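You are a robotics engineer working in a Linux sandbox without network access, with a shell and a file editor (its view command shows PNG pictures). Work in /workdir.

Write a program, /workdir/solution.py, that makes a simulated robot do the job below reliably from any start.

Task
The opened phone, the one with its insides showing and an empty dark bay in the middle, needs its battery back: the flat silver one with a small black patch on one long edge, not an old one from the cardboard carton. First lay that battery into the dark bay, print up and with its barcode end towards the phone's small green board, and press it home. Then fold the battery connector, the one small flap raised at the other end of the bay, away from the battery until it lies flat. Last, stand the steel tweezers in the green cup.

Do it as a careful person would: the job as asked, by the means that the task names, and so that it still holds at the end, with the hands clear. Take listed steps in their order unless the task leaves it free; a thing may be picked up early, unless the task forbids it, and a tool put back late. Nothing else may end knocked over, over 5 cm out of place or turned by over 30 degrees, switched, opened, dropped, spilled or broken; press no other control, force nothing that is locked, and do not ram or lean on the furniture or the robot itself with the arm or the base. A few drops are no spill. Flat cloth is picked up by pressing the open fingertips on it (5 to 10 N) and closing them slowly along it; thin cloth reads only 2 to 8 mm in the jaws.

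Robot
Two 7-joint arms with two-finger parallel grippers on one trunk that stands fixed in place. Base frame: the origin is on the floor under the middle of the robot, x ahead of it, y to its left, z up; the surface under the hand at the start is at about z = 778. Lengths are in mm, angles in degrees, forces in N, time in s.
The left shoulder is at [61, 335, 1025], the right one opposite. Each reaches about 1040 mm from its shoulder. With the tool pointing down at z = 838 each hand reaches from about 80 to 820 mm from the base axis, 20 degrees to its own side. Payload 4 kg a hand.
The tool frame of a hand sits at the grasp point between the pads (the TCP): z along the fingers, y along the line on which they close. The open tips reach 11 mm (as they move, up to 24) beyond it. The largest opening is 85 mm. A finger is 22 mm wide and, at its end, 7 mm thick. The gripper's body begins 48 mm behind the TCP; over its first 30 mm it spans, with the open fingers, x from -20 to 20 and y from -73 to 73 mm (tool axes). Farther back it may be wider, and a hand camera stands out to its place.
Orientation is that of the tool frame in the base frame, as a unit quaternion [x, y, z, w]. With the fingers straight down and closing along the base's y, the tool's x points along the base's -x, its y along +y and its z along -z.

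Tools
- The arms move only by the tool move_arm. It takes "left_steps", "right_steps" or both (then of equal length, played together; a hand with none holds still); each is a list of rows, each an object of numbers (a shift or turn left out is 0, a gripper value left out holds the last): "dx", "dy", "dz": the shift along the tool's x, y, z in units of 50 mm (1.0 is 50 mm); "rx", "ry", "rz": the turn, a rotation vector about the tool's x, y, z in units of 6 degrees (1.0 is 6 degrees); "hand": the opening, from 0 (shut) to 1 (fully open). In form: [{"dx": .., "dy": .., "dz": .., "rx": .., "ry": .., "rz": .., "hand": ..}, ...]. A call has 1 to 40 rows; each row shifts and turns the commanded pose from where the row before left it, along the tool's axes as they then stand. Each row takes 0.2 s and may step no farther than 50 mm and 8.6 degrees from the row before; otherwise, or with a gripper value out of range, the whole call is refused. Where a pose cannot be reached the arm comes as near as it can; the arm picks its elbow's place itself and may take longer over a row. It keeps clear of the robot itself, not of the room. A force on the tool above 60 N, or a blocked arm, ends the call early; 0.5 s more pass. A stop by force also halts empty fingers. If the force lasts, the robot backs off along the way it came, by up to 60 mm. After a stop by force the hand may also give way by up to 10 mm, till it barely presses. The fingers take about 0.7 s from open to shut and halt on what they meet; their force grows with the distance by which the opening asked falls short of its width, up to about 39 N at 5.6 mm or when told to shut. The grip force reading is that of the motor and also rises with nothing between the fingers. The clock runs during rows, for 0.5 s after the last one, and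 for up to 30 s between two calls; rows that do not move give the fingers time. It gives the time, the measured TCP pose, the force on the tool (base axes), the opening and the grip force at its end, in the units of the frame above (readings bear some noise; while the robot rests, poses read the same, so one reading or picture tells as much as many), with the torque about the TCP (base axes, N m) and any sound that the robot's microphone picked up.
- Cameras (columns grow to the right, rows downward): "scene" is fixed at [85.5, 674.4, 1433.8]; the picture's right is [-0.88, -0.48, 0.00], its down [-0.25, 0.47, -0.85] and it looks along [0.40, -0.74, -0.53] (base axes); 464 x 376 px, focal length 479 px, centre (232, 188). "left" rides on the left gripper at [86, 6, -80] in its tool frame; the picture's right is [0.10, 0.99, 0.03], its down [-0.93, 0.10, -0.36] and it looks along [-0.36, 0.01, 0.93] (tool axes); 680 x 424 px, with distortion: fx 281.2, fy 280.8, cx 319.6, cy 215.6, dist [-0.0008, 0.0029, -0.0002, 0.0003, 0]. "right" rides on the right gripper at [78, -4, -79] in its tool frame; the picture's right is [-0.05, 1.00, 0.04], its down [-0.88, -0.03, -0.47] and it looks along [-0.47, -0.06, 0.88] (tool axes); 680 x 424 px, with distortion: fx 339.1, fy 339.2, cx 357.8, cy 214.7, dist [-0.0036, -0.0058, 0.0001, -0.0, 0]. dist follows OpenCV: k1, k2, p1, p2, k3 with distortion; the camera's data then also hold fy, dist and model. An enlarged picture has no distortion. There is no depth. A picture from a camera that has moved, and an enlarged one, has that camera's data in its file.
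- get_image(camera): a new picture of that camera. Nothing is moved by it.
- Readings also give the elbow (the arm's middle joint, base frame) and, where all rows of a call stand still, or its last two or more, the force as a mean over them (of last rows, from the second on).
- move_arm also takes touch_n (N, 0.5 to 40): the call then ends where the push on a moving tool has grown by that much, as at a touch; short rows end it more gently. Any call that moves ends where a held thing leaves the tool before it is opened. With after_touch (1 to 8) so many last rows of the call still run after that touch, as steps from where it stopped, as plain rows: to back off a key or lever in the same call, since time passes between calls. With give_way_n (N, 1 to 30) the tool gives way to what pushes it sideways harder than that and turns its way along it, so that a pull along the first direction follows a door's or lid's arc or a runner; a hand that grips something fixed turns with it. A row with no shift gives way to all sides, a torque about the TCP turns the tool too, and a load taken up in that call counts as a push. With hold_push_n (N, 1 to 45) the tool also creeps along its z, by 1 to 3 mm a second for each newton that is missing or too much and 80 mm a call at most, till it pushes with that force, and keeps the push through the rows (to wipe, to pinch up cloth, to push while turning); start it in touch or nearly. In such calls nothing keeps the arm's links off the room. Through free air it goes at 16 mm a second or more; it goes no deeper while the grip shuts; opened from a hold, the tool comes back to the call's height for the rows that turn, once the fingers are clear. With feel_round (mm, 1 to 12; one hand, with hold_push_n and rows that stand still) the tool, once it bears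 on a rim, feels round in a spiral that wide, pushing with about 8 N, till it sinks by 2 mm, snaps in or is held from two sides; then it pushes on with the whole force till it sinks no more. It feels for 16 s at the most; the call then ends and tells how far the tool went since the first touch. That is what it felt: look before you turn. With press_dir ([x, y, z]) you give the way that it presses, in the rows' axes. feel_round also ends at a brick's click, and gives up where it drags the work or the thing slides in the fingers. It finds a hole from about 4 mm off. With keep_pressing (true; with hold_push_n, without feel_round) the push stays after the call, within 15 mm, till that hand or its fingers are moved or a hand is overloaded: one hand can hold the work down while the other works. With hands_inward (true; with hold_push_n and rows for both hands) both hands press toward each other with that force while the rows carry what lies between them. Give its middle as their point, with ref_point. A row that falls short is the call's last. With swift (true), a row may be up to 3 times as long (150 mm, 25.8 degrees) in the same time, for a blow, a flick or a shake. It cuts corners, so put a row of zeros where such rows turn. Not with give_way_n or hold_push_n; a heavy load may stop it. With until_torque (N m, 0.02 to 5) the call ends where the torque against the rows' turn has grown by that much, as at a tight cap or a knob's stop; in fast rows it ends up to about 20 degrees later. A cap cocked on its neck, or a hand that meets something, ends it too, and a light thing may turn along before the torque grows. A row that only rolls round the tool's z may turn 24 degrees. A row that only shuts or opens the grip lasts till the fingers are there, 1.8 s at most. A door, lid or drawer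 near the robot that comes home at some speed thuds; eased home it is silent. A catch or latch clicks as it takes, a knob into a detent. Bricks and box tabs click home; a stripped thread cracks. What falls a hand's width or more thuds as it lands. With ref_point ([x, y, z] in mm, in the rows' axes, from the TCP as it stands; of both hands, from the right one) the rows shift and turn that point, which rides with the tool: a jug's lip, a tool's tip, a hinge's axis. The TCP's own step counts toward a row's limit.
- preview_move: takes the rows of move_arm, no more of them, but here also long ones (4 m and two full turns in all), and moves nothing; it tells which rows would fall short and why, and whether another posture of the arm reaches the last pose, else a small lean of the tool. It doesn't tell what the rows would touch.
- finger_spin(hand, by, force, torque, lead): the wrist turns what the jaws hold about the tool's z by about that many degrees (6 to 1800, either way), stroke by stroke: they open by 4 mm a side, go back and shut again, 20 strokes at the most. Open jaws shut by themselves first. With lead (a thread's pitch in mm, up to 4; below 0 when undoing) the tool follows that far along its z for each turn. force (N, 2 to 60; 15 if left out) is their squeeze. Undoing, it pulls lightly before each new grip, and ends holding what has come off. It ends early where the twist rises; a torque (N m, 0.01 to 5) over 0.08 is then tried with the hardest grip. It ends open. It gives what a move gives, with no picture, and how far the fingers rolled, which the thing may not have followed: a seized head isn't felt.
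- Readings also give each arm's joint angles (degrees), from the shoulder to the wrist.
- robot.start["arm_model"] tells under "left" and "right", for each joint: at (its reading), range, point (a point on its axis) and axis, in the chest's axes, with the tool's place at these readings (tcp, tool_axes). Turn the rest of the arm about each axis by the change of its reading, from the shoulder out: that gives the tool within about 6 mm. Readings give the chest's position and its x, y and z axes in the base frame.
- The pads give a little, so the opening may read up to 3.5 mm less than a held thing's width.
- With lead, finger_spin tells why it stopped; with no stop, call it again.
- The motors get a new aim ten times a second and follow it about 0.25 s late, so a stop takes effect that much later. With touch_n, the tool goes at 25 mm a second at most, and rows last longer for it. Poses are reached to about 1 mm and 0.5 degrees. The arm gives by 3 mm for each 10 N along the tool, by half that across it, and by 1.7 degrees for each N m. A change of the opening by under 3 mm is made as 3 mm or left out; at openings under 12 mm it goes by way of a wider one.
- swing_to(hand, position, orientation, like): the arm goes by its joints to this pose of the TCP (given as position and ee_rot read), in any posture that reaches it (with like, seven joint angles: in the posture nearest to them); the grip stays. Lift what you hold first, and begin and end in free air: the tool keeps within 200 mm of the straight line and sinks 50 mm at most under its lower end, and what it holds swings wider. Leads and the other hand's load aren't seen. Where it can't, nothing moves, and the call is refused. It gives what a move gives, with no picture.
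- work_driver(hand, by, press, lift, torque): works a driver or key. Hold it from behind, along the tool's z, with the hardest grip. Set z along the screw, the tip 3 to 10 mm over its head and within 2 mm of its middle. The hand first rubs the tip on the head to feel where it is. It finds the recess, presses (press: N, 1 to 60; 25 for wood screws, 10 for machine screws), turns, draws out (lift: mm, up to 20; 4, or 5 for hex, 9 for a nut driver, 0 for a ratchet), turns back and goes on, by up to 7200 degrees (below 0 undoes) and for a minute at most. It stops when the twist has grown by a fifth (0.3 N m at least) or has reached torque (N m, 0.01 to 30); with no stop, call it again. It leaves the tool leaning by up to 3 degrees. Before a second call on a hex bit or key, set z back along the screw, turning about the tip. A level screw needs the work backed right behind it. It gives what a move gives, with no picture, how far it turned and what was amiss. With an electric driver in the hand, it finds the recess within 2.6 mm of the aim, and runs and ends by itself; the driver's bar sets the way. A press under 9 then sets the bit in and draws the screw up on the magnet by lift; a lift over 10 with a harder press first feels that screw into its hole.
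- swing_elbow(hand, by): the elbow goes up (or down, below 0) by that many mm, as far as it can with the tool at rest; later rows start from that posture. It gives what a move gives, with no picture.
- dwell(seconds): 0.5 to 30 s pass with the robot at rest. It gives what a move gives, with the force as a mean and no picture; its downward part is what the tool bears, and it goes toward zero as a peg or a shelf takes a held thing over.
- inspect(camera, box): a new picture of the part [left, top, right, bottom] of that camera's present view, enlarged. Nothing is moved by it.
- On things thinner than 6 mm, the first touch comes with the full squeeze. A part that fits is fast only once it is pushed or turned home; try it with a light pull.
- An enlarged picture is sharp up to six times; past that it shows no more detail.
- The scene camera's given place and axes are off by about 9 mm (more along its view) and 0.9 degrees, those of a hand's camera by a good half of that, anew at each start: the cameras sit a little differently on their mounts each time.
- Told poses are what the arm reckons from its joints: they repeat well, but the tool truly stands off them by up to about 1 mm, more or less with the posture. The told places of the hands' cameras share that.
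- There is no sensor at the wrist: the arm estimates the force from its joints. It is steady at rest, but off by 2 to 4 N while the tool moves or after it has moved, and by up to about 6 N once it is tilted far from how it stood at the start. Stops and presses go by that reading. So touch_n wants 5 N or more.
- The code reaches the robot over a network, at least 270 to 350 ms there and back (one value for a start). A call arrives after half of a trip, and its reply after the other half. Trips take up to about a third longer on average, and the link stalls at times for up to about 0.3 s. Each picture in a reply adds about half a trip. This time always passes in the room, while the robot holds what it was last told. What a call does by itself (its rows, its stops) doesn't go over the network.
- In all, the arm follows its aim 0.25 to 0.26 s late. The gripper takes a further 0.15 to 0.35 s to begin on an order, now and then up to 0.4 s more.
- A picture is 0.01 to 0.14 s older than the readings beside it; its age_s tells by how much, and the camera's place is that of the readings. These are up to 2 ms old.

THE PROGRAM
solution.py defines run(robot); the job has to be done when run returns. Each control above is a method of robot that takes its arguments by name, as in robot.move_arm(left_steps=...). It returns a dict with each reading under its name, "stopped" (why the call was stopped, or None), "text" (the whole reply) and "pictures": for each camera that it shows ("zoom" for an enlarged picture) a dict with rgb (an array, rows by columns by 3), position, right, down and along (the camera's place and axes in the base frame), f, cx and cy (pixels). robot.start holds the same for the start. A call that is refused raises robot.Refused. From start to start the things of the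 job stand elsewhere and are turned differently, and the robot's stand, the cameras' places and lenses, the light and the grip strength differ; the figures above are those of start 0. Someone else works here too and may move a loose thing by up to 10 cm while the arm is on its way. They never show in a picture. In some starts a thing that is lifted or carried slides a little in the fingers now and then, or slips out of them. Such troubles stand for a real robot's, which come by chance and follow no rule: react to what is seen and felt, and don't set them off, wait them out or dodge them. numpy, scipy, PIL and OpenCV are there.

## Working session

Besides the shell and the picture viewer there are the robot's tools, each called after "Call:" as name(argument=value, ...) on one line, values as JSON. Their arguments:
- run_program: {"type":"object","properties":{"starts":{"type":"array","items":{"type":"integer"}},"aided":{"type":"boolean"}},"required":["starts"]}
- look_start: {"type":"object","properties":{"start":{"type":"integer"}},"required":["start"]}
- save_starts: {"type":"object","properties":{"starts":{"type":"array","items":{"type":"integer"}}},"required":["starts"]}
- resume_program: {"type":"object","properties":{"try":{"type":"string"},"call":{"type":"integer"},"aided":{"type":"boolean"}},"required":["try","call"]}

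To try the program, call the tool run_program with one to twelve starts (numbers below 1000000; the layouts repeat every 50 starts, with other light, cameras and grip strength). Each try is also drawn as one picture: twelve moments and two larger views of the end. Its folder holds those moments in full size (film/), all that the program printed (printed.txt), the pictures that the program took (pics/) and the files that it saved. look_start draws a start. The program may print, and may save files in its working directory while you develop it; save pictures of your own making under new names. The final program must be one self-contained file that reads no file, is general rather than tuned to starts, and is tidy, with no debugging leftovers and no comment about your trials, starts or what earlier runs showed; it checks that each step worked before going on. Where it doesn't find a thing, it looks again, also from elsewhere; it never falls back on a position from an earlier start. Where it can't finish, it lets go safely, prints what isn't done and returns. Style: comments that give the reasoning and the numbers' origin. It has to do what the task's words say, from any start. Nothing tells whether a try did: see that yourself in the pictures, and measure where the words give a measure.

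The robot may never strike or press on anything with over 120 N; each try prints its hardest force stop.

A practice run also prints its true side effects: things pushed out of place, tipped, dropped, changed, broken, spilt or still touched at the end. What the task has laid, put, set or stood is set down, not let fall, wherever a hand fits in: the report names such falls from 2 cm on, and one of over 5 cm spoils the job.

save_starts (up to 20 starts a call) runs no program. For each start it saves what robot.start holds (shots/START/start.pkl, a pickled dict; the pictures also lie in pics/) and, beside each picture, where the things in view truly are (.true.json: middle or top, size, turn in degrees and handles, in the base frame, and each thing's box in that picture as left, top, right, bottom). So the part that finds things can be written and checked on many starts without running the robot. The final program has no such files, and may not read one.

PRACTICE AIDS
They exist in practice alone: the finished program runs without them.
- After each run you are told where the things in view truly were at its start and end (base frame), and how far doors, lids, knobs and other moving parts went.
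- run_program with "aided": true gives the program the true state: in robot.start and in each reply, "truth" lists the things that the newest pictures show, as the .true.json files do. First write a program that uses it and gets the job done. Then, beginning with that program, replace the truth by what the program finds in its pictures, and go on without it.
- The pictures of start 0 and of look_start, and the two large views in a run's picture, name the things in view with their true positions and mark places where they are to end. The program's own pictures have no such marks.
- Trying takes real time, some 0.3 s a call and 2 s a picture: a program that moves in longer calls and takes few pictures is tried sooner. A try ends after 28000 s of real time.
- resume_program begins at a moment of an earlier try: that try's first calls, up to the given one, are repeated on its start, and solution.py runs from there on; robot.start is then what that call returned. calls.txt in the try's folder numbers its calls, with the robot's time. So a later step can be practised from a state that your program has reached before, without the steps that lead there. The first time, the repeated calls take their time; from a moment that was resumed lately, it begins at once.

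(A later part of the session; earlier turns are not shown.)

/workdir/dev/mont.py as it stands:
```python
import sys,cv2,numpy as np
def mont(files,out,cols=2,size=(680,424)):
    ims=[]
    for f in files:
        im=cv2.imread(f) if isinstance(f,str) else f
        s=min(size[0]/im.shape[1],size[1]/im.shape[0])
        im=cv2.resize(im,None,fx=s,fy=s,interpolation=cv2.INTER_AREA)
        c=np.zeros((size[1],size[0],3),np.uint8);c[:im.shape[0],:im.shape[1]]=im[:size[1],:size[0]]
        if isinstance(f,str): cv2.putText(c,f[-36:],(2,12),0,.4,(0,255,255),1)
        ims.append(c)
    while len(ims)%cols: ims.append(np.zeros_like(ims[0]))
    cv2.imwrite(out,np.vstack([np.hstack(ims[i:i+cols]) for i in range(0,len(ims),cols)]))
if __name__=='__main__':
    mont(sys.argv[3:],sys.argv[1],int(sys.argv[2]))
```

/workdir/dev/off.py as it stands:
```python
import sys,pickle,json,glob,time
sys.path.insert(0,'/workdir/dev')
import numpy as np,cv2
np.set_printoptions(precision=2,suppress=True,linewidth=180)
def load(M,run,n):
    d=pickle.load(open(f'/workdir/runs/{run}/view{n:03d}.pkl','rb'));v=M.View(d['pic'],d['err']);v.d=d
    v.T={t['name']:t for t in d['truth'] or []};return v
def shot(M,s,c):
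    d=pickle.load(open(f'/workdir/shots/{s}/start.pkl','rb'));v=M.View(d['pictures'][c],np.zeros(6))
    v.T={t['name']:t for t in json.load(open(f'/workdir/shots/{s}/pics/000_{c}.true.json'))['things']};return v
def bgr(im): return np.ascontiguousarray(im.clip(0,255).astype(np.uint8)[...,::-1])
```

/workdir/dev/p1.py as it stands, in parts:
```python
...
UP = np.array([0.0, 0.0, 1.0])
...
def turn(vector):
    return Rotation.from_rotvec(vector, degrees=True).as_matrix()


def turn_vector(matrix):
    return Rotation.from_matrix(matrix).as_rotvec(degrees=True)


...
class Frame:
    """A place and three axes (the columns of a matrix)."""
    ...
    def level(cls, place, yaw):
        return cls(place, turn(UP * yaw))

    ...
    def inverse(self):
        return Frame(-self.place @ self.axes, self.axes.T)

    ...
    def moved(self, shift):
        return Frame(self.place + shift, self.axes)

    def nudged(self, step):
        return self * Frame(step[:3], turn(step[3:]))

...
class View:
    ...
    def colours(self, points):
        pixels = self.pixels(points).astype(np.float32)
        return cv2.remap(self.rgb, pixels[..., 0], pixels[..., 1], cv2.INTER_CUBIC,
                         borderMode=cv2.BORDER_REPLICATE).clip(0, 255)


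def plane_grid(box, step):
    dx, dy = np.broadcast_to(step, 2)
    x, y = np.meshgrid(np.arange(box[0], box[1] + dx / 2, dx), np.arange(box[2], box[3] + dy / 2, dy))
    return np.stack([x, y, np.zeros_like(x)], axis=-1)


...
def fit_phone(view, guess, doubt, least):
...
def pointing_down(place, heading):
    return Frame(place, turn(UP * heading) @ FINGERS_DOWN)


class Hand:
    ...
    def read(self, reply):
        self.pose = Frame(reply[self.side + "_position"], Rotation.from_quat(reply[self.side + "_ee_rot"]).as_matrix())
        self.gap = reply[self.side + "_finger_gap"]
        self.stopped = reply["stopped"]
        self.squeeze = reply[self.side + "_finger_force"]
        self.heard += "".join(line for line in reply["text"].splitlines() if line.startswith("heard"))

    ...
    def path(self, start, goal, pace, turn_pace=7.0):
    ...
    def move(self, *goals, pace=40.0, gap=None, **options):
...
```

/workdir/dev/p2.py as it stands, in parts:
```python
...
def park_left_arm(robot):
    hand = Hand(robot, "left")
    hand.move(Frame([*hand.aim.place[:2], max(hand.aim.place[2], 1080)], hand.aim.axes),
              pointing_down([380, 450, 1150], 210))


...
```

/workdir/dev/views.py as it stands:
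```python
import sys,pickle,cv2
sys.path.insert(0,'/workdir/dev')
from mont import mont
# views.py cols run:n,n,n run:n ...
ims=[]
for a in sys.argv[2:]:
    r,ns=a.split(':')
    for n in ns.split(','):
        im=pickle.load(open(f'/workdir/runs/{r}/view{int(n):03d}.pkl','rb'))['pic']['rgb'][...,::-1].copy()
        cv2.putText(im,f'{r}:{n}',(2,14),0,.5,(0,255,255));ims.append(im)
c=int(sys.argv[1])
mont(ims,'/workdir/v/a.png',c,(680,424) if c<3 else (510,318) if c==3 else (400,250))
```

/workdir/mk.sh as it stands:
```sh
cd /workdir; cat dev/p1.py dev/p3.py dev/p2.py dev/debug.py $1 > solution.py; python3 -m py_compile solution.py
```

View /workdir/v/a.png

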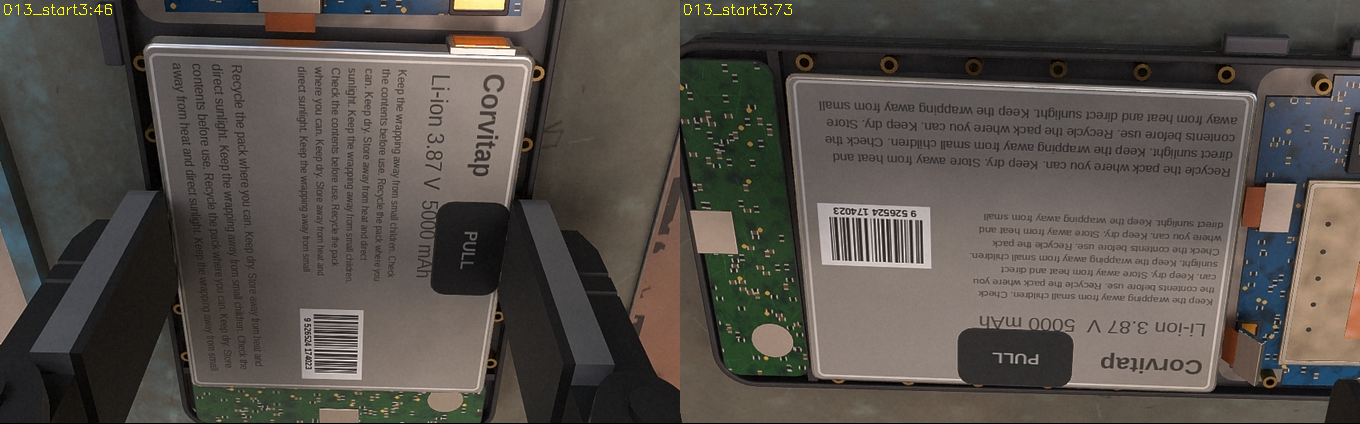

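```bash
cd /workdir && dev/lg 013_start5 150 | grep -v "^match\|== seat\|^fit_batt" | sed -n '/== place_batt/,/== stand_tweezers 0/p' | grep -v "^#.*g 6"; dev/lg 013_start5 150 | grep "cup";  dev/lg 013_start6 150 | sed -n '/== press_battery 0/,/== fold/p'| grep -v "== seat"; dev/lg 013_start0 150 | grep "find_cup" | head -3; dev/lg 013_start0 150 | grep "match_tw" | tail -52 | head -3
```

```text
== place_battery <0.36 0.00 14.05 y-179.84 t0.18>
TRUTH phone battery [441.0, 17.0, 792.0] -> [452.0, 76.0, 793.0] -90.00 0
fit_phone view37 <453.44 124.78 779.17 y-90.30 t0.00> -> <453.38 124.69 779.17 y-90.31 t0.00>
= seat_misses [[48.64 -1.16 15.06] [48.49 -1.16 15.02] [48.64 -0.97 14.5] [48.49 -0.97 14.46]]
TRUTH phone battery [452.0, 76.0, 794.0] -> [452.0, 124.0, 782.0] -90.00 0
= seat_misses [[0.46 -0.53 3.71] [0.3 -0.53 3.68] [0.46 -0.32 3.04] [0.3 -0.32 3.01]]
= seat_misses [[-0.27 0.54 3.29] [-0.42 0.54 3.41] [-0.27 0.73 3.49] [-0.42 0.73 3.62]]
= seat_misses [[-0.6 0.56 2.96] [-0.78 0.56 3.11] [-0.6 0.79 3.13] [-0.78 0.79 3.28]]
TRUTH opened phone [453.0, 144.0, 777.0] -> [450.0, 145.0, 777.0] -92.00 0
= seat_misses [[-0.06 0.2 2.8] [-0.22 0.2 2.95] [-0.06 0.4 2.94] [-0.22 0.4 3.08]]
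#69 r t118 [452.8, 123.8, 838.8] F [-0.8, -0.4, -1.1] g 85.10 0.10
fit_phone view70 <453.38 124.69 779.17 y-90.31 t0.00> -> <448.73 125.66 779.19 y-92.05 t0.00>
= seat_misses [[2.26 3.8 2.57] [0.3 3.77 2.97] [2.22 6.31 2.9] [0.25 6.28 3.31]]
= seat_misses [[2.26 3.8 2.57] [0.3 3.77 2.97] [2.22 6.31 2.9] [0.25 6.28 3.31]]
== push_battery [[2.26 3.8 2.57] [0.3 3.77 2.97] [2.22 6.31 2.9] [0.25 6.28 3.31]]
#71 r t124 [494.8, 97.2, 812.4] F [-0.8, -1.0, 0.6] g 0.00 28.20
#72 r t125 [494.7, 96.8, 804.3] F [0.0, 0.2, -1.0] g 0.00 29.00
#73 r t127 [495.2, 98.0, 805.7] F [0.2, -0.4, -2.2] g 0.00 28.40
#74 r t128 [495.2, 97.8, 805.7] F [-0.1, -0.1, -1.1] g 0.00 28.40
#75 r t129 [494.5, 97.0, 804.6] F [-0.9, -0.4, -1.2] g 0.00 28.30
#76 r t130 [496.1, 97.7, 804.6] F [-0.8, 0.0, -1.6] g 0.00 29.00
#77 r t132 [495.3, 97.1, 806.3] F [-0.9, 0.7, -1.7] g 0.00 28.50
#78 r t133 [494.7, 97.8, 804.6] F [-0.9, -0.4, -1.1] g 0.00 28.30
TRUTH phone battery [454.0, 124.0, 782.0] -> [449.0, 125.0, 779.0] -92.00 0
#79 r t136 [485.1, 98.2, 804.5] F [-0.2, 0.0, -1.0] g 0.00 28.20
#80 r t138 [484.9, 98.2, 839.1] F [-1.2, 0.4, -0.3] g 0.00 28.70
#81 r t142 [448.4, 124.9, 839.6] F [0.8, -0.3, -2.2] g 85.10 0.10
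fit_phone view82 <448.73 125.66 779.19 y-92.05 t0.00> -> <448.47 125.54 779.43 y-92.00 t0.00>
= seat_misses [[0.01 -0.49 0.] [0.23 -0.49 0.03] [0.01 -0.77 -0.15] [0.23 -0.77 -0.12]]
= seat_misses [[0.01 -0.49 0.] [0.23 -0.49 0.03] [0.01 -0.77 -0.15] [0.23 -0.77 -0.12]]
== press_battery 0
#83 r t145 [448.4, 125.2, 810.6] F [1.1, 0.0, -1.6] g 0.00 27.50
#84 r t148 [448.5, 125.9, 805.0] F [0.7, 0.7, -0.6] g 0.00 26.10 stopped in row 8 (right hand): TOUCH's lin
== press (16, 24, 32, 40) snap
#85 r t150 [448.7, 125.8, 805.1] F [-0.4, 0.6, -0.3] g 0.00 26.00 heard: snap stopped in row 8 (right hand): TOUCH's lin
= press 1.39
#86 r t151 [448.5, 125.2, 820.1] F [0.3, 0.1, -1.0] g 0.00 28.40
#87 r t153 [448.4, 124.8, 840.2] F [-1.0, 0.4, -0.6] g 85.10 0.00
fit_phone view88 <448.47 125.54 779.43 y-92.00 t0.00> -> <448.60 125.74 779.38 y-92.00 t0.00>
= seat_misses [[0.29 -0.23 0.13] [0.52 -0.23 0.12] [0.29 -0.53 0.02] [0.52 -0.53 0.01]]
== fold_connector 0
#89 r t156 [471.1, 151.0, 819.4] F [0.4, -1.4, -1.4] g 0.00 29.10
#90 r t158 [471.0, 151.0, 807.1] F [0.3, 0.3, -1.6] g 0.00 28.60
#91 r t159 [471.7, 151.8, 807.5] F [-0.1, 0.4, -1.4] g 0.00 29.10
#92 r t162 [472.7, 174.0, 808.1] F [-0.3, -2.2, -1.7] g 0.00 29.40
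#93 r t164 [471.7, 174.8, 806.8] F [-0.2, -2.2, -1.6] g 0.00 28.60
#94 r t165 [472.5, 175.2, 807.6] F [-1.4, -1.7, -1.0] g 0.00 29.10
== press (6, 10, 14, 18) click
#95 r t167 [472.6, 175.9, 803.6] F [0.2, 0.0, 0.5] g 0.00 25.60 heard: click stopped in row 7 (right hand): TOUCH's lin
= press -0.06
#96 r t168 [471.9, 173.5, 822.3] F [-1.3, -0.6, -1.2] g 0.00 28.60
#97 r t170 [448.3, 123.8, 839.2] F [0.2, 0.8, -0.6] g 84.80 0.00
fit_phone view98 <448.60 125.74 779.38 y-92.00 t0.00> -> <448.69 125.38 779.35 y-91.99 t0.00>
flap_is_flat view98 <448.69 125.38 779.35 y-91.99 t0.00> -> True
== stand_tweezers 0
find_cup view101 -> [982.63 -17.27 770.57]
== put_in_cup [982.63 -17.27 770.57] [-109.21 0. 23.94]
find_cup view118 -> None
SETBACK the cup is no longer in sight
find_cup view126 -> [982.15 -17.32 770.57]
find_cup view127 -> [981.17 -16.66 770.57]
cup_is_empty view127 -> True
== put_in_cup [982.15 -17.32 770.57] [-108.77 -0. 24.61]
find_cup view144 -> None
SETBACK the cup is no longer in sight
find_cup view152 -> [981.89 -17.28 770.57]
find_cup view153 -> [981.03 -16.73 770.57]
cup_is_empty view153 -> False
== press_battery 0
#111 r t192 [448.9, 1.1, 827.0] F [0.8, -2.1, 0.5] g 0.00 27.10
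#112 r t195 [449.1, 1.2, 821.9] F [1.1, -1.9, 0.6] g 0.00 27.10 stopped in row 8 (right hand): TOUCH's lin
== press (16, 24, 32, 40) snap
#113 r t197 [449.3, 1.4, 822.0] F [1.1, -1.3, 2.0] g 0.00 27.10 heard: snap stopped in row 7 (right hand): TOUCH's lin
= press 1.66
#114 r t198 [448.7, 1.1, 836.7] F [1.1, -2.4, -0.2] g 0.00 27.20
#115 r t200 [448.7, 0.4, 855.3] F [1.8, -1.4, 0.8] g 74.90 0.20
fit_phone view116 <448.00 -0.35 796.06 y-98.48 t0.00> -> <448.25 -0.31 796.07 y-98.47 t0.00>
fit_battery view116 <448.40 0.68 797.87 y-98.47 t0.00> -> <447.29 0.49 798.25 y-98.45 t1.36>
= seat_misses [[0.35 -1.07 -0.06] [0.35 -1.08 1.34] [0.35 -1.05 -0.57] [0.35 -1.06 0.82]]
SETBACK the battery has not snapped home
== let_go
#117 r t202 [449.1, 0.3, 870.1] F [1.1, -1.8, 1.1] g 85.10 0.10
== press_battery 1
#118 r t204 [448.9, 0.4, 855.6] F [0.7, -1.2, 1.6] g 85.10 0.00
fit_phone view119 <448.25 -0.31 796.07 y-98.47 t0.00> -> <448.23 -0.32 795.99 y-98.47 t0.00>
#120 r t206 [448.7, 1.4, 826.4] F [1.9, -0.6, 1.4] g 0.00 29.50
#121 r t209 [449.1, 1.2, 821.9] F [0.6, -1.9, 1.5] g 0.00 26.80 stopped in row 7 (right hand): TOUCH's lin
== press (16, 24, 32, 40) snap
#122 r t211 [449.2, 1.2, 821.9] F [0.7, -2.6, 1.3] g 0.00 27.70 stopped in row 7 (right hand): TOUCH's lin
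= press 1.63
#123 r t212 [449.3, 1.2, 836.7] F [1.7, -2.4, 0.7] g 0.00 29.70
#124 r t214 [449.0, 0.0, 855.9] F [1.4, -1.4, 0.4] g 80.30 0.10
fit_phone view125 <448.23 -0.32 795.99 y-98.47 t0.00> -> <448.65 -0.17 796.30 y-98.46 t0.00>
fit_battery view125 <448.80 0.82 798.10 y-98.46 t0.00> -> <448.50 0.52 798.21 y-98.75 t0.28>
= seat_misses [[0.18 -0.05 0.22] [0.49 -0.05 -0.07] [0.18 -0.45 0.3] [0.49 -0.45 0.]]
== fold_connector 0
find_cup view64 -> [834.42 -25.4 778.74]
find_cup view80 -> None
find_cup view88 -> [835.01 -24.9 778.74]
match_tweezers view174 <405.65 -55.18 781.74 y15.50 t0.00> -> [(0.95, <402.20 -53.79 781.74 y14.25 t0.00>)]
match_tweezers view176 <402.20 -53.79 781.74 y14.25 t0.00> -> [(0.93, <403.66 -53.41 781.74 y14.50 t0.00>)]
match_tweezers view197 <440.00 30.00 781.74 y0.00 t0.00> -> [(0.40, <398.98 68.57 781.74 y95.00 t0.00>), (0.40, <400.69 -147.66 781.74 y-68.00 t0.00>)
```

```bash
cd /workdir && dev/lj 013_start5 170 | grep -B8 -A9 "TRUTH opened phone" | grep -v "== seat\|^fit_b" | head -22; dev/lg 013_start6 150 | sed -n '1,/== press_battery 0/p'| grep  "= seat_misses \[\|push\|TRUTH op\|^fit_phone"; python3 dev/views.py 3 013_start0:80,198 013_start5:118,153 013_start6:116 013_start0:197
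```

```text
#58 r t102 [452.8, 125.6, 799.3] F [0.6, -0.6, -1.4] g 61.90 20.80 j [42 55 -16 68 15 59 31]
#59 r t104 [454.2, 126.1, 798.8] F [0.5, -0.4, -1.2] g 61.90 20.20 j [42 55 -16 68 15 59 31]
= seat_misses [[-0.6 0.56 2.96] [-0.78 0.56 3.11] [-0.6 0.79 3.13] [-0.78 0.79 3.28]]
#61 r t106 [453.9, 125.6, 798.9] F [1.0, 0.2, -1.6] g 61.90 21.00 j [42 55 -16 68 15 59 31]
#62 r t107 [452.7, 125.3, 799.2] F [0.0, -0.6, -1.7] g 61.90 20.70 j [41 55 -16 69 15 59 31]
#63 r t108 [453.8, 124.7, 799.0] F [-0.2, -0.7, -1.4] g 61.90 20.70 j [41 55 -16 68 15 59 31]
TRUTH opened phone [453.0, 144.0, 777.0] -> [450.0, 145.0, 777.0] -92.00 0
#64 r t110 [453.7, 125.6, 799.7] F [0.2, -0.3, -1.5] g 61.90 20.90 j [42 55 -16 68 15 59 31]
#65 r t111 [453.9, 125.5, 800.1] F [0.2, -0.5, -1.6] g 61.90 20.90 j [42 54 -16 68 15 59 31]
#66 r t112 [453.8, 125.5, 798.7] F [0.6, -0.5, -1.3] g 61.90 20.90 j [42 55 -16 68 15 59 31]
= seat_misses [[-0.06 0.2 2.8] [-0.22 0.2 2.95] [-0.06 0.4 2.94] [-0.22 0.4 3.08]]
#68 r t114 [453.9, 125.5, 798.8] F [0.7, 0.2, -0.8] g 68.30 0.00 j [41 55 -16 68 15 59 31]
#69 r t118 [452.8, 123.8, 838.8] F [-0.8, -0.4, -1.1] g 85.10 0.10 j [32 56 -37 67 33 67 111]
fit_phone view70 <453.38 124.69 779.17 y-90.31> -> <448.73 125.66 779.19 y-92.05>
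fit_phone view7 <451.18 -8.62 786.60 y-95.00 t0.00> -> <447.78 -7.02 785.66 y-98.88 t0.00>
fit_phone view19 <447.71 -0.30 787.09 y-98.81 t0.00> -> <447.83 -0.27 787.28 y-98.80 t0.00>
fit_phone view21 <447.83 -0.27 787.28 y-98.80 t0.00> -> <447.66 -0.22 787.13 y-98.81 t0.00>
fit_phone view37 <447.66 -0.22 796.02 y-98.81 t0.00> -> <448.01 -0.12 795.97 y-98.80 t0.00>
= seat_misses [[47.89 -0.88 14.84] [47.77 -0.88 15.21] [47.89 -0.72 14.86] [47.77 -0.72 15.24]]
= seat_misses [[0.27 -0.77 2.98] [0. -0.77 3.12] [0.27 -0.42 2.89] [0. -0.42 3.03]]
= seat_misses [[0.21 -0.05 3.97] [-0.25 -0.05 4.18] [0.21 0.54 3.58] [-0.25 0.53 3.79]]
= seat_misses [[0.62 0.75 3.48] [0.71 0.75 3.01] [0.62 0.64 3.66] [0.71 0.64 3.19]]
= seat_misses [[-0.7 -0.19 4.18] [-0.42 -0.19 4.12] [-0.7 -0.55 3.92] [-0.42 -0.55 3.85]]
= seat_misses [[-0.3 0.05 3.41] [-0.68 0.04 2.92] [-0.31 0.53 3.87] [-0.68 0.52 3.39]]
= seat_misses [[0.19 -0.19 3.57] [0.33 -0.19 3.74] [0.19 -0.38 3.55] [0.33 -0.38 3.72]]
fit_phone view80 <448.01 -0.12 795.97 y-98.80 t0.00> -> <448.03 -0.32 796.31 y-98.48 t0.00>
= seat_misses [[0.13 -0.02 2.66] [0.75 -0.08 -0.02] [0.13 -0.8 2.8] [0.75 -0.86 0.12]]
= seat_misses [[0.13 -0.02 2.66] [0.75 -0.08 -0.02] [0.13 -0.8 2.8] [0.75 -0.86 0.12]]
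== push_battery [[0.13 -0.02 2.66] [0.75 -0.08 -0.02] [0.13 -0.8 2.8] [0.75 -0.86 0.12]]
fit_phone view89 <448.03 -0.32 796.31 y-98.48 t0.00> -> <448.21 -0.23 796.20 y-98.48 t0.00>
= seat_misses [[0.31 -0.9 2.55] [0.59 -0.92 1.13] [0.31 -1.27 2.15] [0.59 -1.29 0.73]]
= seat_misses [[0.31 -0.9 2.55] [0.59 -0.92 1.13] [0.31 -1.27 2.15] [0.59 -1.29 0.73]]
== push_battery [[0.31 -0.9 2.55] [0.59 -0.92 1.13] [0.31 -1.27 2.15] [0.59 -1.29 0.73]]
fit_phone view96 <448.21 -0.23 796.20 y-98.48 t0.00> -> <448.14 -0.20 796.48 y-98.47 t0.00>
= seat_misses [[0.3 -0.89 2.58] [0.59 -0.91 1.15] [0.3 -1.27 2.18] [0.59 -1.29 0.75]]
= seat_misses [[0.3 -0.89 2.58] [0.59 -0.91 1.15] [0.3 -1.27 2.18] [0.59 -1.29 0.75]]
== push_battery [[0.3 -0.89 2.58] [0.59 -0.91 1.15] [0.3 -1.27 2.18] [0.59 -1.29 0.75]]
fit_phone view103 <448.14 -0.20 796.48 y-98.47 t0.00> -> <448.26 -0.34 795.97 y-98.50 t0.00>
= seat_misses [[0.45 -0.97 -0.07] [0.46 -0.99 1.32] [0.45 -0.97 -0.65] [0.46 -0.99 0.75]]
= seat_misses [[0.45 -0.97 -0.07] [0.46 -0.99 1.32] [0.45 -0.97 -0.65] [0.46 -0.99 0.75]]
== push_battery [[0.45 -0.97 -0.07] [0.46 -0.99 1.32] [0.45 -0.97 -0.65] [0.46 -0.99 0.75]]
fit_phone view110 <448.26 -0.34 795.97 y-98.50 t0.00> -> <448.00 -0.35 796.06 y-98.48 t0.00>
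= seat_misses [[0.3 -0.14 0.06] [0.6 -0.14 0.1] [0.29 -0.52 0.04] [0.6 -0.52 0.09]]
= seat_misses [[0.3 -0.14 0.06] [0.6 -0.14 0.1] [0.29 -0.52 0.04] [0.6 -0.52 0.09]]
```

View /workdir/v/a.png

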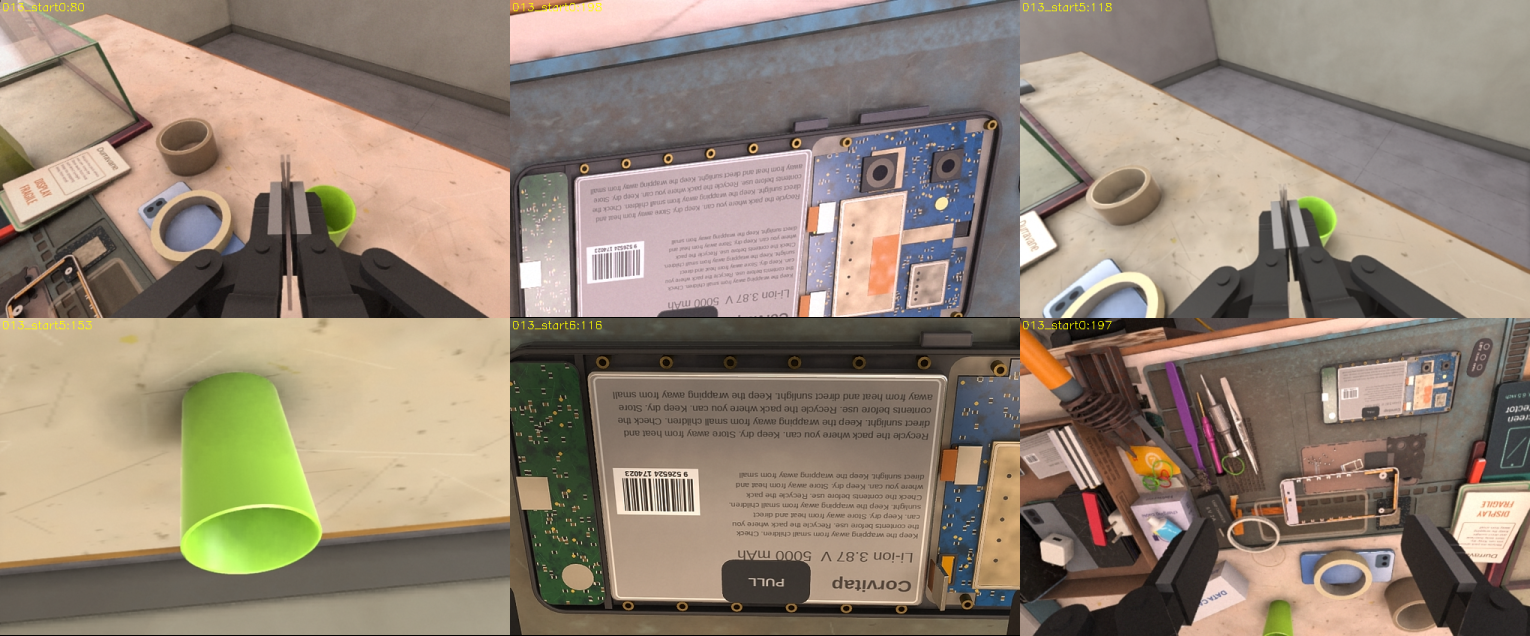

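```bash
cd /workdir && cat > /tmp/t.py <<'E'
import sys,re;sys.path.insert(0,'/workdir/dev')
from off import *
import p1 as M
for run in ('013_start0','013_start1','013_start3','013_start6','012_start5','012_start9','012_start4'):
    L=open(f'/workdir/runs/{run}/log.txt').read()
    fp=re.findall(r'fit_phone view(\d+) .* -> <(\S+) (\S+) (\S+) y(\S+)',L)
    k=[i for i,f in enumerate(fp) if int(f[0])>30][0]
    n0=int(fp[k][0]);ph=M.Frame.level([float(a) for a in fp[k][1:4]],float(fp[k][4]))
    err=load(M,run,n0).d['err']
    ns=sorted(int(f[-7:-4]) for f in glob.glob(f'/workdir/runs/{run}/view*.pkl'))
    out=[]
    for n in [n for n in ns if 7<n<22]+[int(f[0]) for f in fp[k:k+3]]:
        v=load(M,run,n);v.camera=v.told.nudged(err)
        f=M.fit_phone(v,ph,6.5,5)
        if f is None: continue
        r=ph.inverse()*f
        out.append('%d:h%.0f(%.2f %.2f y%.2f)'%(n,M.Frame(*v.d['pose']).yaw,*r.place[:2],r.yaw))
    print(run,*out)
E
python3 /tmp/t.py; for r in 013_start0 013_start1; do dev/lg $r | grep "= seat_misses \[" | uniq | tail -4; done
```

```text
013_start0 9:h180(-0.31 0.28 y0.11) 11:h180(-0.32 0.36 y0.03) 13:h0(-0.30 0.39 y-0.05) 15:h90(-0.09 -0.53 y0.02) 17:h90(-0.28 0.04 y-0.03) 19:h93(-0.05 -0.10 y-0.04) 21:h93(-0.11 0.07 y-0.00) 36:h93(-0.00 -0.00 y0.00) 48:h-176(-0.64 0.52 y0.09) 54:h-177(-0.51 0.50 y0.09)
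013_start1 9:h180(0.16 0.08 y0.02) 11:h180(0.11 0.25 y-0.04) 13:h0(0.17 0.11 y0.00) 15:h90(-0.17 -0.09 y0.03) 17:h90(0.05 0.02 y-0.02) 19:h86(-0.16 0.05 y-0.00) 21:h86(-0.05 0.40 y-0.01) 36:h86(0.00 0.00 y-0.00) 48:h176(-0.07 0.21 y0.13) 54:h176(-0.06 0.41 y0.14)
013_start3 9:h180(-0.12 0.06 y0.01) 11:h180(0.07 0.01 y-0.01) 13:h0(-0.02 0.17 y0.01) 15:h90(-0.02 -0.41 y0.01) 17:h90(0.17 0.01 y-0.00) 19:h92(0.26 0.23 y0.01) 21:h92(-0.15 0.21 y-0.01) 37:h92(0.00 0.00 y-0.00) 73:h-178(0.07 0.00 y0.28) 84:h-178(0.18 -0.13 y0.28)
013_start6 9:h180(0.22 -0.27 y-0.04) 11:h180(0.20 -0.35 y-0.02) 13:h0(0.26 -0.12 y0.01) 15:h90(0.46 -0.21 y0.01) 17:h90(0.12 -0.33 y-0.01) 19:h81(0.15 -0.12 y0.00) 21:h81(0.12 -0.30 y-0.02) 37:h82(0.00 0.00 y0.00) 80:h171(0.20 0.05 y0.32) 89:h172(0.08 0.22 y0.32)
012_start5 8:h-180(-0.04 -0.03 y0.03) 10:h-180(0.00 0.05 y-0.01) 12:h0(0.07 -0.20 y0.08) 14:h90(-0.04 -0.06 y0.02) 16:h90(-0.22 -0.03 y0.03) 19:h90(-0.09 0.04 y0.02) 38:h90(-0.00 0.00 y0.00) 56:h90(0.27 -0.59 y0.32) 62:h180(0.31 -0.27 y0.27)
012_start9 8:h180(-0.28 0.16 y0.02) 10:h180(-0.23 -0.04 y-0.02) 12:h0(-0.39 0.05 y0.04) 14:h90(-0.26 -0.12 y0.02) 16:h90(-0.28 0.11 y-0.01) 19:h85(-0.19 0.20 y-0.01) 36:h84(0.00 -0.00 y0.00) 48:h85(-0.02 -0.08 y0.38) 54:h175(-0.34 -0.10 y0.37)
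012_start4 8:h180(-0.29 0.43 y-0.01) 10:h-180(-0.02 0.29 y-0.08) 12:h-0(-0.17 0.38 y0.01) 14:h90(-0.08 -0.01 y-0.01) 16:h90(0.06 0.30 y0.02) 19:h87(-0.06 0.42 y0.00) 36:h86(-0.00 -0.00 y-0.00) 49:h87(-0.12 0.23 y-0.05) 55:h177(0.11 0.25 y-0.13)
= seat_misses [[47.93 0.26 14.42] [47.89 0.26 14.38] [47.93 0.31 14.38] [47.89 0.31 14.34]]
= seat_misses [[-0.1 -0.07 3.43] [-0.14 -0.07 3.36] [-0.1 -0.02 3.36] [-0.14 -0.02 3.29]]
= seat_misses [[0.45 -0.32 -0.12] [0.35 -0.32 0.06] [0.45 -0.19 -0.2] [0.35 -0.19 -0.02]]
= seat_misses [[0.43 -0.39 -0.02] [0.33 -0.39 0.16] [0.43 -0.27 -0.13] [0.33 -0.27 0.05]]
= seat_misses [[47.84 0.26 14.34] [48. 0.26 14.48] [47.84 0.06 13.99] [47.99 0.06 14.13]]
= seat_misses [[-0.15 0.1 3.35] [-0.04 0.1 3.41] [-0.15 -0.05 3.69] [-0.04 -0.05 3.75]]
= seat_misses [[0.42 -0.53 -0.15] [0.34 -0.53 -0.05] [0.42 -0.43 -0.2] [0.34 -0.43 -0.1]]
= seat_misses [[0.41 -0.41 -0.01] [0.3 -0.41 0.1] [0.41 -0.28 -0.03] [0.3 -0.28 0.09]]
```

```bash
cd /workdir && dev/lg 012_start9 150 | grep -A2 "^held\|^offset" | cut -c1-140 | sed -n 4,12p; for r in 013_start0 013_start1 013_start6; do dev/lg $r 100 | sed -n '/== place_b/,$p' | grep "^#" | grep -m1 -B1 "g 6[78]"; done; python3 dev/views.py 3 013_start0:48 013_start1:48 013_start6:80,89,103,110
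```

```text
--
held <0.16 -0.16 15.23 y179.77 t0.44> miss [[0.14 -0.28 3.21] [0.07 -0.28 3.19] [0.14 -0.2 3.31] [0.07 -0.2 3.29]]
#45 r t88 [476.7, 70.9, 802.3] F [0.0, 1.0, 1.4] g 68.20 0.00
#46 r t90 [476.3, 70.8, 833.0] F [0.3, 0.2, -2.1] g 68.20 0.00
--
offset <0.17 -0.24 -0.08 y-0.33 t0.06>
#49 r t95 [476.6, 70.6, 813.1] F [0.3, -0.8, 0.5] g 0.00 27.20
#50 r t98 [476.9, 70.9, 808.4] F [-0.4, -0.6, 1.2] g 0.00 27.50 heard: snap stopped in row 8 (right hand): TOUCH's lin
--
#44 r t75 [420.8, 114.1, 807.2] F [0.9, 0.4, -0.7] g 62.00 19.00
#46 r t77 [420.7, 114.3, 808.2] F [0.2, 0.7, 1.9] g 68.30 0.10
#44 r t74 [481.1, 92.1, 804.0] F [0.1, -1.1, -1.5] g 62.10 21.00
#46 r t76 [481.2, 92.1, 804.1] F [0.1, -1.0, -1.0] g 68.40 0.10
#76 r t114 [448.0, 1.0, 816.0] F [0.7, -1.7, -0.9] g 62.10 17.90
#78 r t117 [448.0, 1.1, 816.3] F [0.7, -1.7, -0.3] g 68.50 0.00
```

View /workdir/v/a.png

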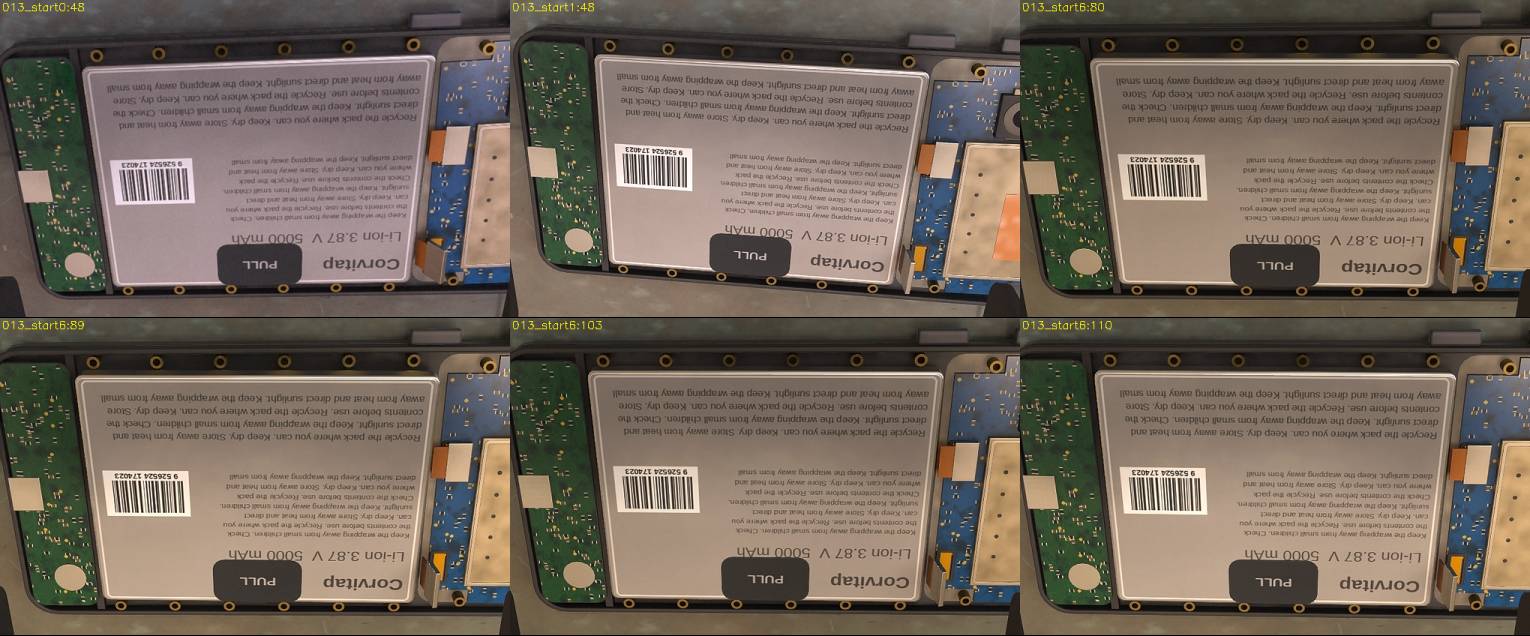

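```bash
cd /workdir && cat > /tmp/t.py <<'E'
import sys,re;sys.path.insert(0,'/workdir/dev')
from off import *
import p1 as M
for run in ('013_start0','013_start1','013_start3','013_start6','013_start5','012_start5','012_start9','012_start4'):
    L=open(f'/workdir/runs/{run}/log.txt').read()
    fp=re.findall(r'fit_phone view(\d+) .* -> <(\S+) (\S+) (\S+) y(\S+)',L)
    k=[i for i,f in enumerate(fp) if int(f[0])>30][0]
    n0=int(fp[k][0]);n1=int(fp[k+1][0]);ph=M.Frame.level([float(a) for a in fp[k][1:4]],float(fp[k][4]))
    ns=sorted(int(f[-7:-4]) for f in glob.glob(f'/workdir/runs/{run}/view*.pkl'))
    v0=load(M,run,n0);out=[]
    for n in [n for n in ns if n0+1<n<=n1]:
        v=load(M,run,n);o=[]
        for box in ((-45.5,-42.5,-30,-12),(-45.5,-42.5,2,14)):
            a=v0.colours(ph(M.plane_grid(box,0.05)-[0,0,1.5]))
            b=v.colours(ph(M.plane_grid(np.add(box,[-1.5,1.5,-1.5,1.5]),0.05)-[0,0,1.5]))
            s=cv2.matchTemplate(b,a,cv2.TM_CCOEFF_NORMED);i,j=np.unravel_index(s.argmax(),s.shape)
            o+=[j*.05-1.5,i*.05-1.5,s.max()]
        out.append('%d:(%.2f %.2f y%.2f q%.1f)'%(n,o[3],(o[1]+o[4])/2,np.degrees((o[0]-o[3])/29),min(o[2],o[5])))
    print(run,*out)
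E
python3 /tmp/t.py
```

```text
013_start0 45:(-1.20 1.48 y-0.59 q0.2) 48:(-0.15 -0.03 y-2.67 q-0.1)
013_start1 45:(-0.25 0.40 y0.30 q0.6) 48:(-0.20 0.20 y0.10 q0.5)
013_start3 46:(-0.90 -0.32 y-0.89 q0.7) 49:(-1.00 -0.77 y-0.99 q0.6) 56:(-0.20 -0.55 y-0.49 q0.6) 63:(-0.90 -1.00 y-0.59 q0.6) 70:(0.00 -0.67 y-0.49 q0.7) 73:(0.00 -1.00 y-0.69 q0.5)
013_start6 46:(-0.15 -1.42 y-1.58 q0.6) 53:(-0.20 -1.35 y-1.58 q0.4) 60:(0.05 -1.10 y-1.88 q0.5) 67:(-0.20 -1.33 y-1.98 q0.5) 74:(0.00 -1.00 y-1.78 q0.6) 77:(0.05 -1.05 y-1.78 q0.5) 80:(0.35 -1.40 y-1.68 q0.5)
013_start5 46:(1.50 -1.25 y-5.33 q0.8) 53:(0.90 -0.88 y-4.74 q0.4) 60:(0.85 -0.67 y-4.64 q0.3) 67:(1.05 -1.50 y-3.16 q0.2) 70:(-1.50 1.10 y0.00 q0.1)
012_start5 47:(1.50 -1.07 y-4.74 q0.7) 52:(-0.65 -0.02 y0.49 q0.2) 56:(-0.85 0.05 y0.40 q0.4)
012_start9 44:(0.50 -0.18 y0.69 q0.1) 48:(0.20 -0.62 y1.19 q0.2)
012_start4 45:(-1.50 0.53 y0.00 q0.1) 49:(-1.50 0.62 y0.00 q0.1)
```

```bash
cd /workdir && cat > dev/x1.py <<'E'

def _run(robot):
    park_left_arm(robot)
    hand = Hand(robot, "right")
    def err(goal): return np.append(hand.pose.place - goal.place, turn_vector(hand.pose.axes @ goal.axes.T))
    hand.move(pointing_down([440, 30, 1030], 180))
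    for place, h in (([420, 117, 850], 92), ([450, 0, 850], 82)):
        goal = pointing_down(place, h)
        for back, pace in (([-4, 0, -4, 0, 0, 0], 2), ([-5, 4, -5, 0, 0, 1], 3), ([-5, 4, -5, 0.7, 0.7, 1], 1.5)):
            hand.move(goal.moved(UP * 20))
            aim = goal
            print(back, pace)
            for i in range(5):
                hand.move(aim.nudged(np.array(back, float)), aim, pace=pace)
                e = err(goal); print('  ', e)
                aim = Frame(aim.place - 0.9 * e[:3], turn(-0.9 * e[3:]) @ aim.axes)
    def probe():
        hand.move(goal.moved([15, 15, 20]), goal, pace=8); print('probe', err(goal))
    probe(); probe()
    for i in range(3):
        hand.move(goal.moved([0, 0, -0.5]))
        print('lag', err(hand.aim))
        hand.move(goal.moved([5, 0, -0.5]), pace=1, touch_n=6)
        probe()
    hand.move(pointing_down([900, 0, 900], 90), pace=30)
    print(robot.last['text'][:400], hand.pose)
    hand.move(goal.moved(UP * 50)); probe()
E
bash mk.sh dev/x1.py
```

```text
(no output)
```

Call:
run_program(starts=[3], aided=true)

```text
start 3: the program ran to its end; ended at 138 s after 54 calls; force stops 0; side effects: none; picture: runs/014_start3/film.png
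truly, at the start (base frame, mm): opened phone middle [421.0, 138.0, 788.0], turned -88.0 degrees; battery connector middle [443.0, 159.0, 796.0], turned to 91.0 degrees (shut 0.0, open 100.0); steel tweezers middle [466.0, -28.0, 790.0], turned 25.0 degrees; green cup middle [918.0, -107.0, 817.0], turned 163.0 degrees; taped camera module middle [392.0, 339.0, 902.0], turned 4.0 degrees; lens sticker strip middle [440.0, 345.0, 866.0], turned 4.0 degrees; carded battery middle [484.0, 475.0, 947.0], turned -120.0 degrees; green display box middle [491.0, 414.0, 893.0], turned -86.0 degrees; blue sticker middle [344.0, 339.0, 871.0], turned 4.0 degrees; green display box middle [491.0, 415.0, 854.0], turned -86.0 degrees; soldering iron middle [372.0, -208.0, 856.0], turned -170.0 degrees; screen protector pack middle [508.0, 307.0, 796.0], turned -85.0 degrees; green display box middle [491.0, 415.0, 814.0], turned -86.0 degrees; wooden-handled pry stick middle [537.0, 264.0, 790.0], turned 1.0 degrees; flux pen middle [552.0, 265.0, 797.0], turned 3.0 degrees; pry card middle [395.0, 241.0, 786.0], turned -6.0 degrees
truly, at the end (base frame, mm): opened phone middle [421.0, 138.0, 788.0], turned -88.0 degrees; battery connector middle [443.0, 159.0, 796.0], turned to 91.0 degrees (shut 0.0, open 100.0); steel tweezers middle [466.0, -28.0, 790.0], turned 25.0 degrees; green cup middle [918.0, -107.0, 817.0], turned 163.0 degrees; phone battery middle [417.0, 11.0, 787.0], turned 94.0 degrees; steel tweezers leg middle [468.0, -34.0, 790.0], turned to -0.0 degrees (shut 0.0, open 5.0); tiny screw middle [506.0, 34.0, 788.0], turned -67.0 degrees; grey screwdriver swivel cap middle [487.0, -62.0, 794.0], turned to 0.0 degrees (shut 0.0, open 360.0); grey precision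 screwdriver middle [434.0, -74.0, 793.0], turned -167.0 degrees; tiny screw middle [504.0, 43.0, 788.0], turned -97.0 degrees; tiny screw middle [507.0, 39.0, 788.0], turned -14.0 degrees; tiny screw middle [507.0, 45.0, 788.0], turned 65.0 degrees; tiny screw middle [512.0, 40.0, 788.0], turned 104.0 degrees; rubber band middle [505.0, -50.0, 786.0], turned -86.0 degrees; tiny screw middle [514.0, 45.0, 788.0], turned -97.0 degrees; tiny screw middle [506.0, 55.0, 788.0], turned -58.0 degrees
truly, parts that move: battery connector turns from 0 (shut) to 100 (open) degrees: 91 at the start, 91 to 91 on the way, 91 at the end; steel tweezers leg turns from 0 (shut) to 5 (open) degrees: -0 at the start, -0 to -0 on the way, -0 at the end; grey screwdriver swivel cap turns from 0 (shut) to 360 (open) degrees: 0 at the start, 0 to 0 on the way, 0 at the end; display connector turns from 0 (shut) to 100 (open) degrees: -0 at the start, -0 to -0 on the way, -0 at the end; phone power key slides from 0 (shut) to 1 (open) mm: -0 at the start, -0 to -0 on the way, -0 at the end; phone volume key slides from 0 (shut) to 1 (open) mm: -0 at the start, -0 to -0 on the way, -0 at the end; pink screwdriver swivel cap turns from 0 (shut) to 360 (open) degrees: 0.1 at the start, 0.1 to 0.1 on the way, 0.1 at the end
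[-4, 0, -4, 0, 0, 0] 2
   [-0.4  -0.3  -0.1  -0.08 -0.08 -0.06]
   [-0.1   0.2   0.1  -0.08 -0.08 -0.06]
   [-0.1   0.3   0.6  -0.08 -0.08 -0.06]
   [ 0.1   0.   -0.1   0.4   0.25 -0.06]
   [ 0.3  -0.5   0.1  -0.16 -0.   -0.06]
[-5, 4, -5, 0, 0, 1] 3
   [-0.5   0.2   0.6   0.   -0.16 -0.06]
   [ 0.   -0.4  -0.3   0.    0.    0.11]
   [-0.1   0.6   0.1  -0.09  0.24 -0.06]
   [-0.5   0.1  -0.4   0.08 -0.08 -0.06]
   [ 0.4  -0.1  -0.3   0.08 -0.08 -0.06]
[-5, 4, -5, 0.7, 0.7, 1] 1.5
   [-0.2   0.6   0.4   0.08 -0.08 -0.22]
   [ 0.1  -0.7  -0.2  -0.    0.16  0.27]
   [-0.7   0.8   0.5  -0.4  -0.09 -0.06]
   [ 0.3  -0.6   0.5  -0.    0.16 -0.06]
   [-0.6  -0.9   0.6   0.25 -0.4  -0.06]
[-4, 0, -4, 0, 0, 0] 2
   [-0.6   0.4   1.4  -0.25 -0.06  0.13]
   [ 0.2  -0.7  -0.2  -0.25 -0.06  0.13]
   [-0.5  -0.1   0.2   0.17  0.15  0.13]
   [ 0.2   0.6   0.3   0.25  0.06 -0.44]
   [ 0.   -0.2  -0.1  -0.17 -0.15  0.13]
[-5, 4, -5, 0, 0, 1] 3
   [-0.5   0.2   1.7  -0.17 -0.15 -0.03]
   [-0.2  -0.2  -0.2   0.01  0.16 -0.03]
   [ 0.3   0.1   0.1   0.09  0.08 -0.19]
   [-0.4   0.3  -0.4  -0.25 -0.06  0.13]
   [ 0.2  -0.1   0.   -0.11 -0.4   0.21]
[-5, 4, -5, 0.7, 0.7, 1] 1.5
   [-0.6  -0.4   0.9  -0.09 -0.08  0.13]
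   [ 0.1   0.4   0.   -0.25 -0.06 -0.44]
   [ 0.3  -0.4  -0.2  -0.09 -0.08  0.46]
   [-0.4  -0.4   0.3  -0.09 -0.08 -0.03]
   [-0.8  -0.6   0.3   0.35  0.3  -0.03]
probe [-1.3  -1.1   1.5  -0.42 -0.21 -0.03]
probe [-1.6  -1.2   1.4  -0.42 -0.21 -0.03]
lag [-1.5  -1.    1.9  -0.42 -0.21 -0.03]
probe [-1.1  -1.1   1.   -0.42 -0.21 -0.03]
lag [-1.1  -0.9   1.4  -0.42 -0.21 -0.03]
probe [-0.6  -0.5   1.   -0.42 -0.21 -0.03]
lag [-0.6  -0.4   1.3  -0.42 -0.21 -0.03]
probe [-0.6  -0.6   1.3  -0.42 -0.21 -0.03]
time: 131.7
left_position: [379.5, 449.8, 1149.6]
left_ee_rot: [-0.257, 0.966, -0.001, 0.002]
left_contact_force: [1.1, -0.5, 1.3]
left_moment: [0.14, 0.41, -0.08]
left_finger_gap: 85.3
left_finger_force: 0.0
left_joint angles: [-80.4, 29.4, -99.3, 82.3, 29.5, 101.0, 136.2]
left_elbow: [80.9, 530.1, 1395.0]
right_position: [700.5, -1.4, 879.3]
right_ee_rot: [0.727, 0.686, 0.005, 0.004]
right_conta <700.50 -1.40 879.30 y86.68 t0.73>
probe [ 0.4   0.6   0.9  -0.18 -0.31 -0.11]
```

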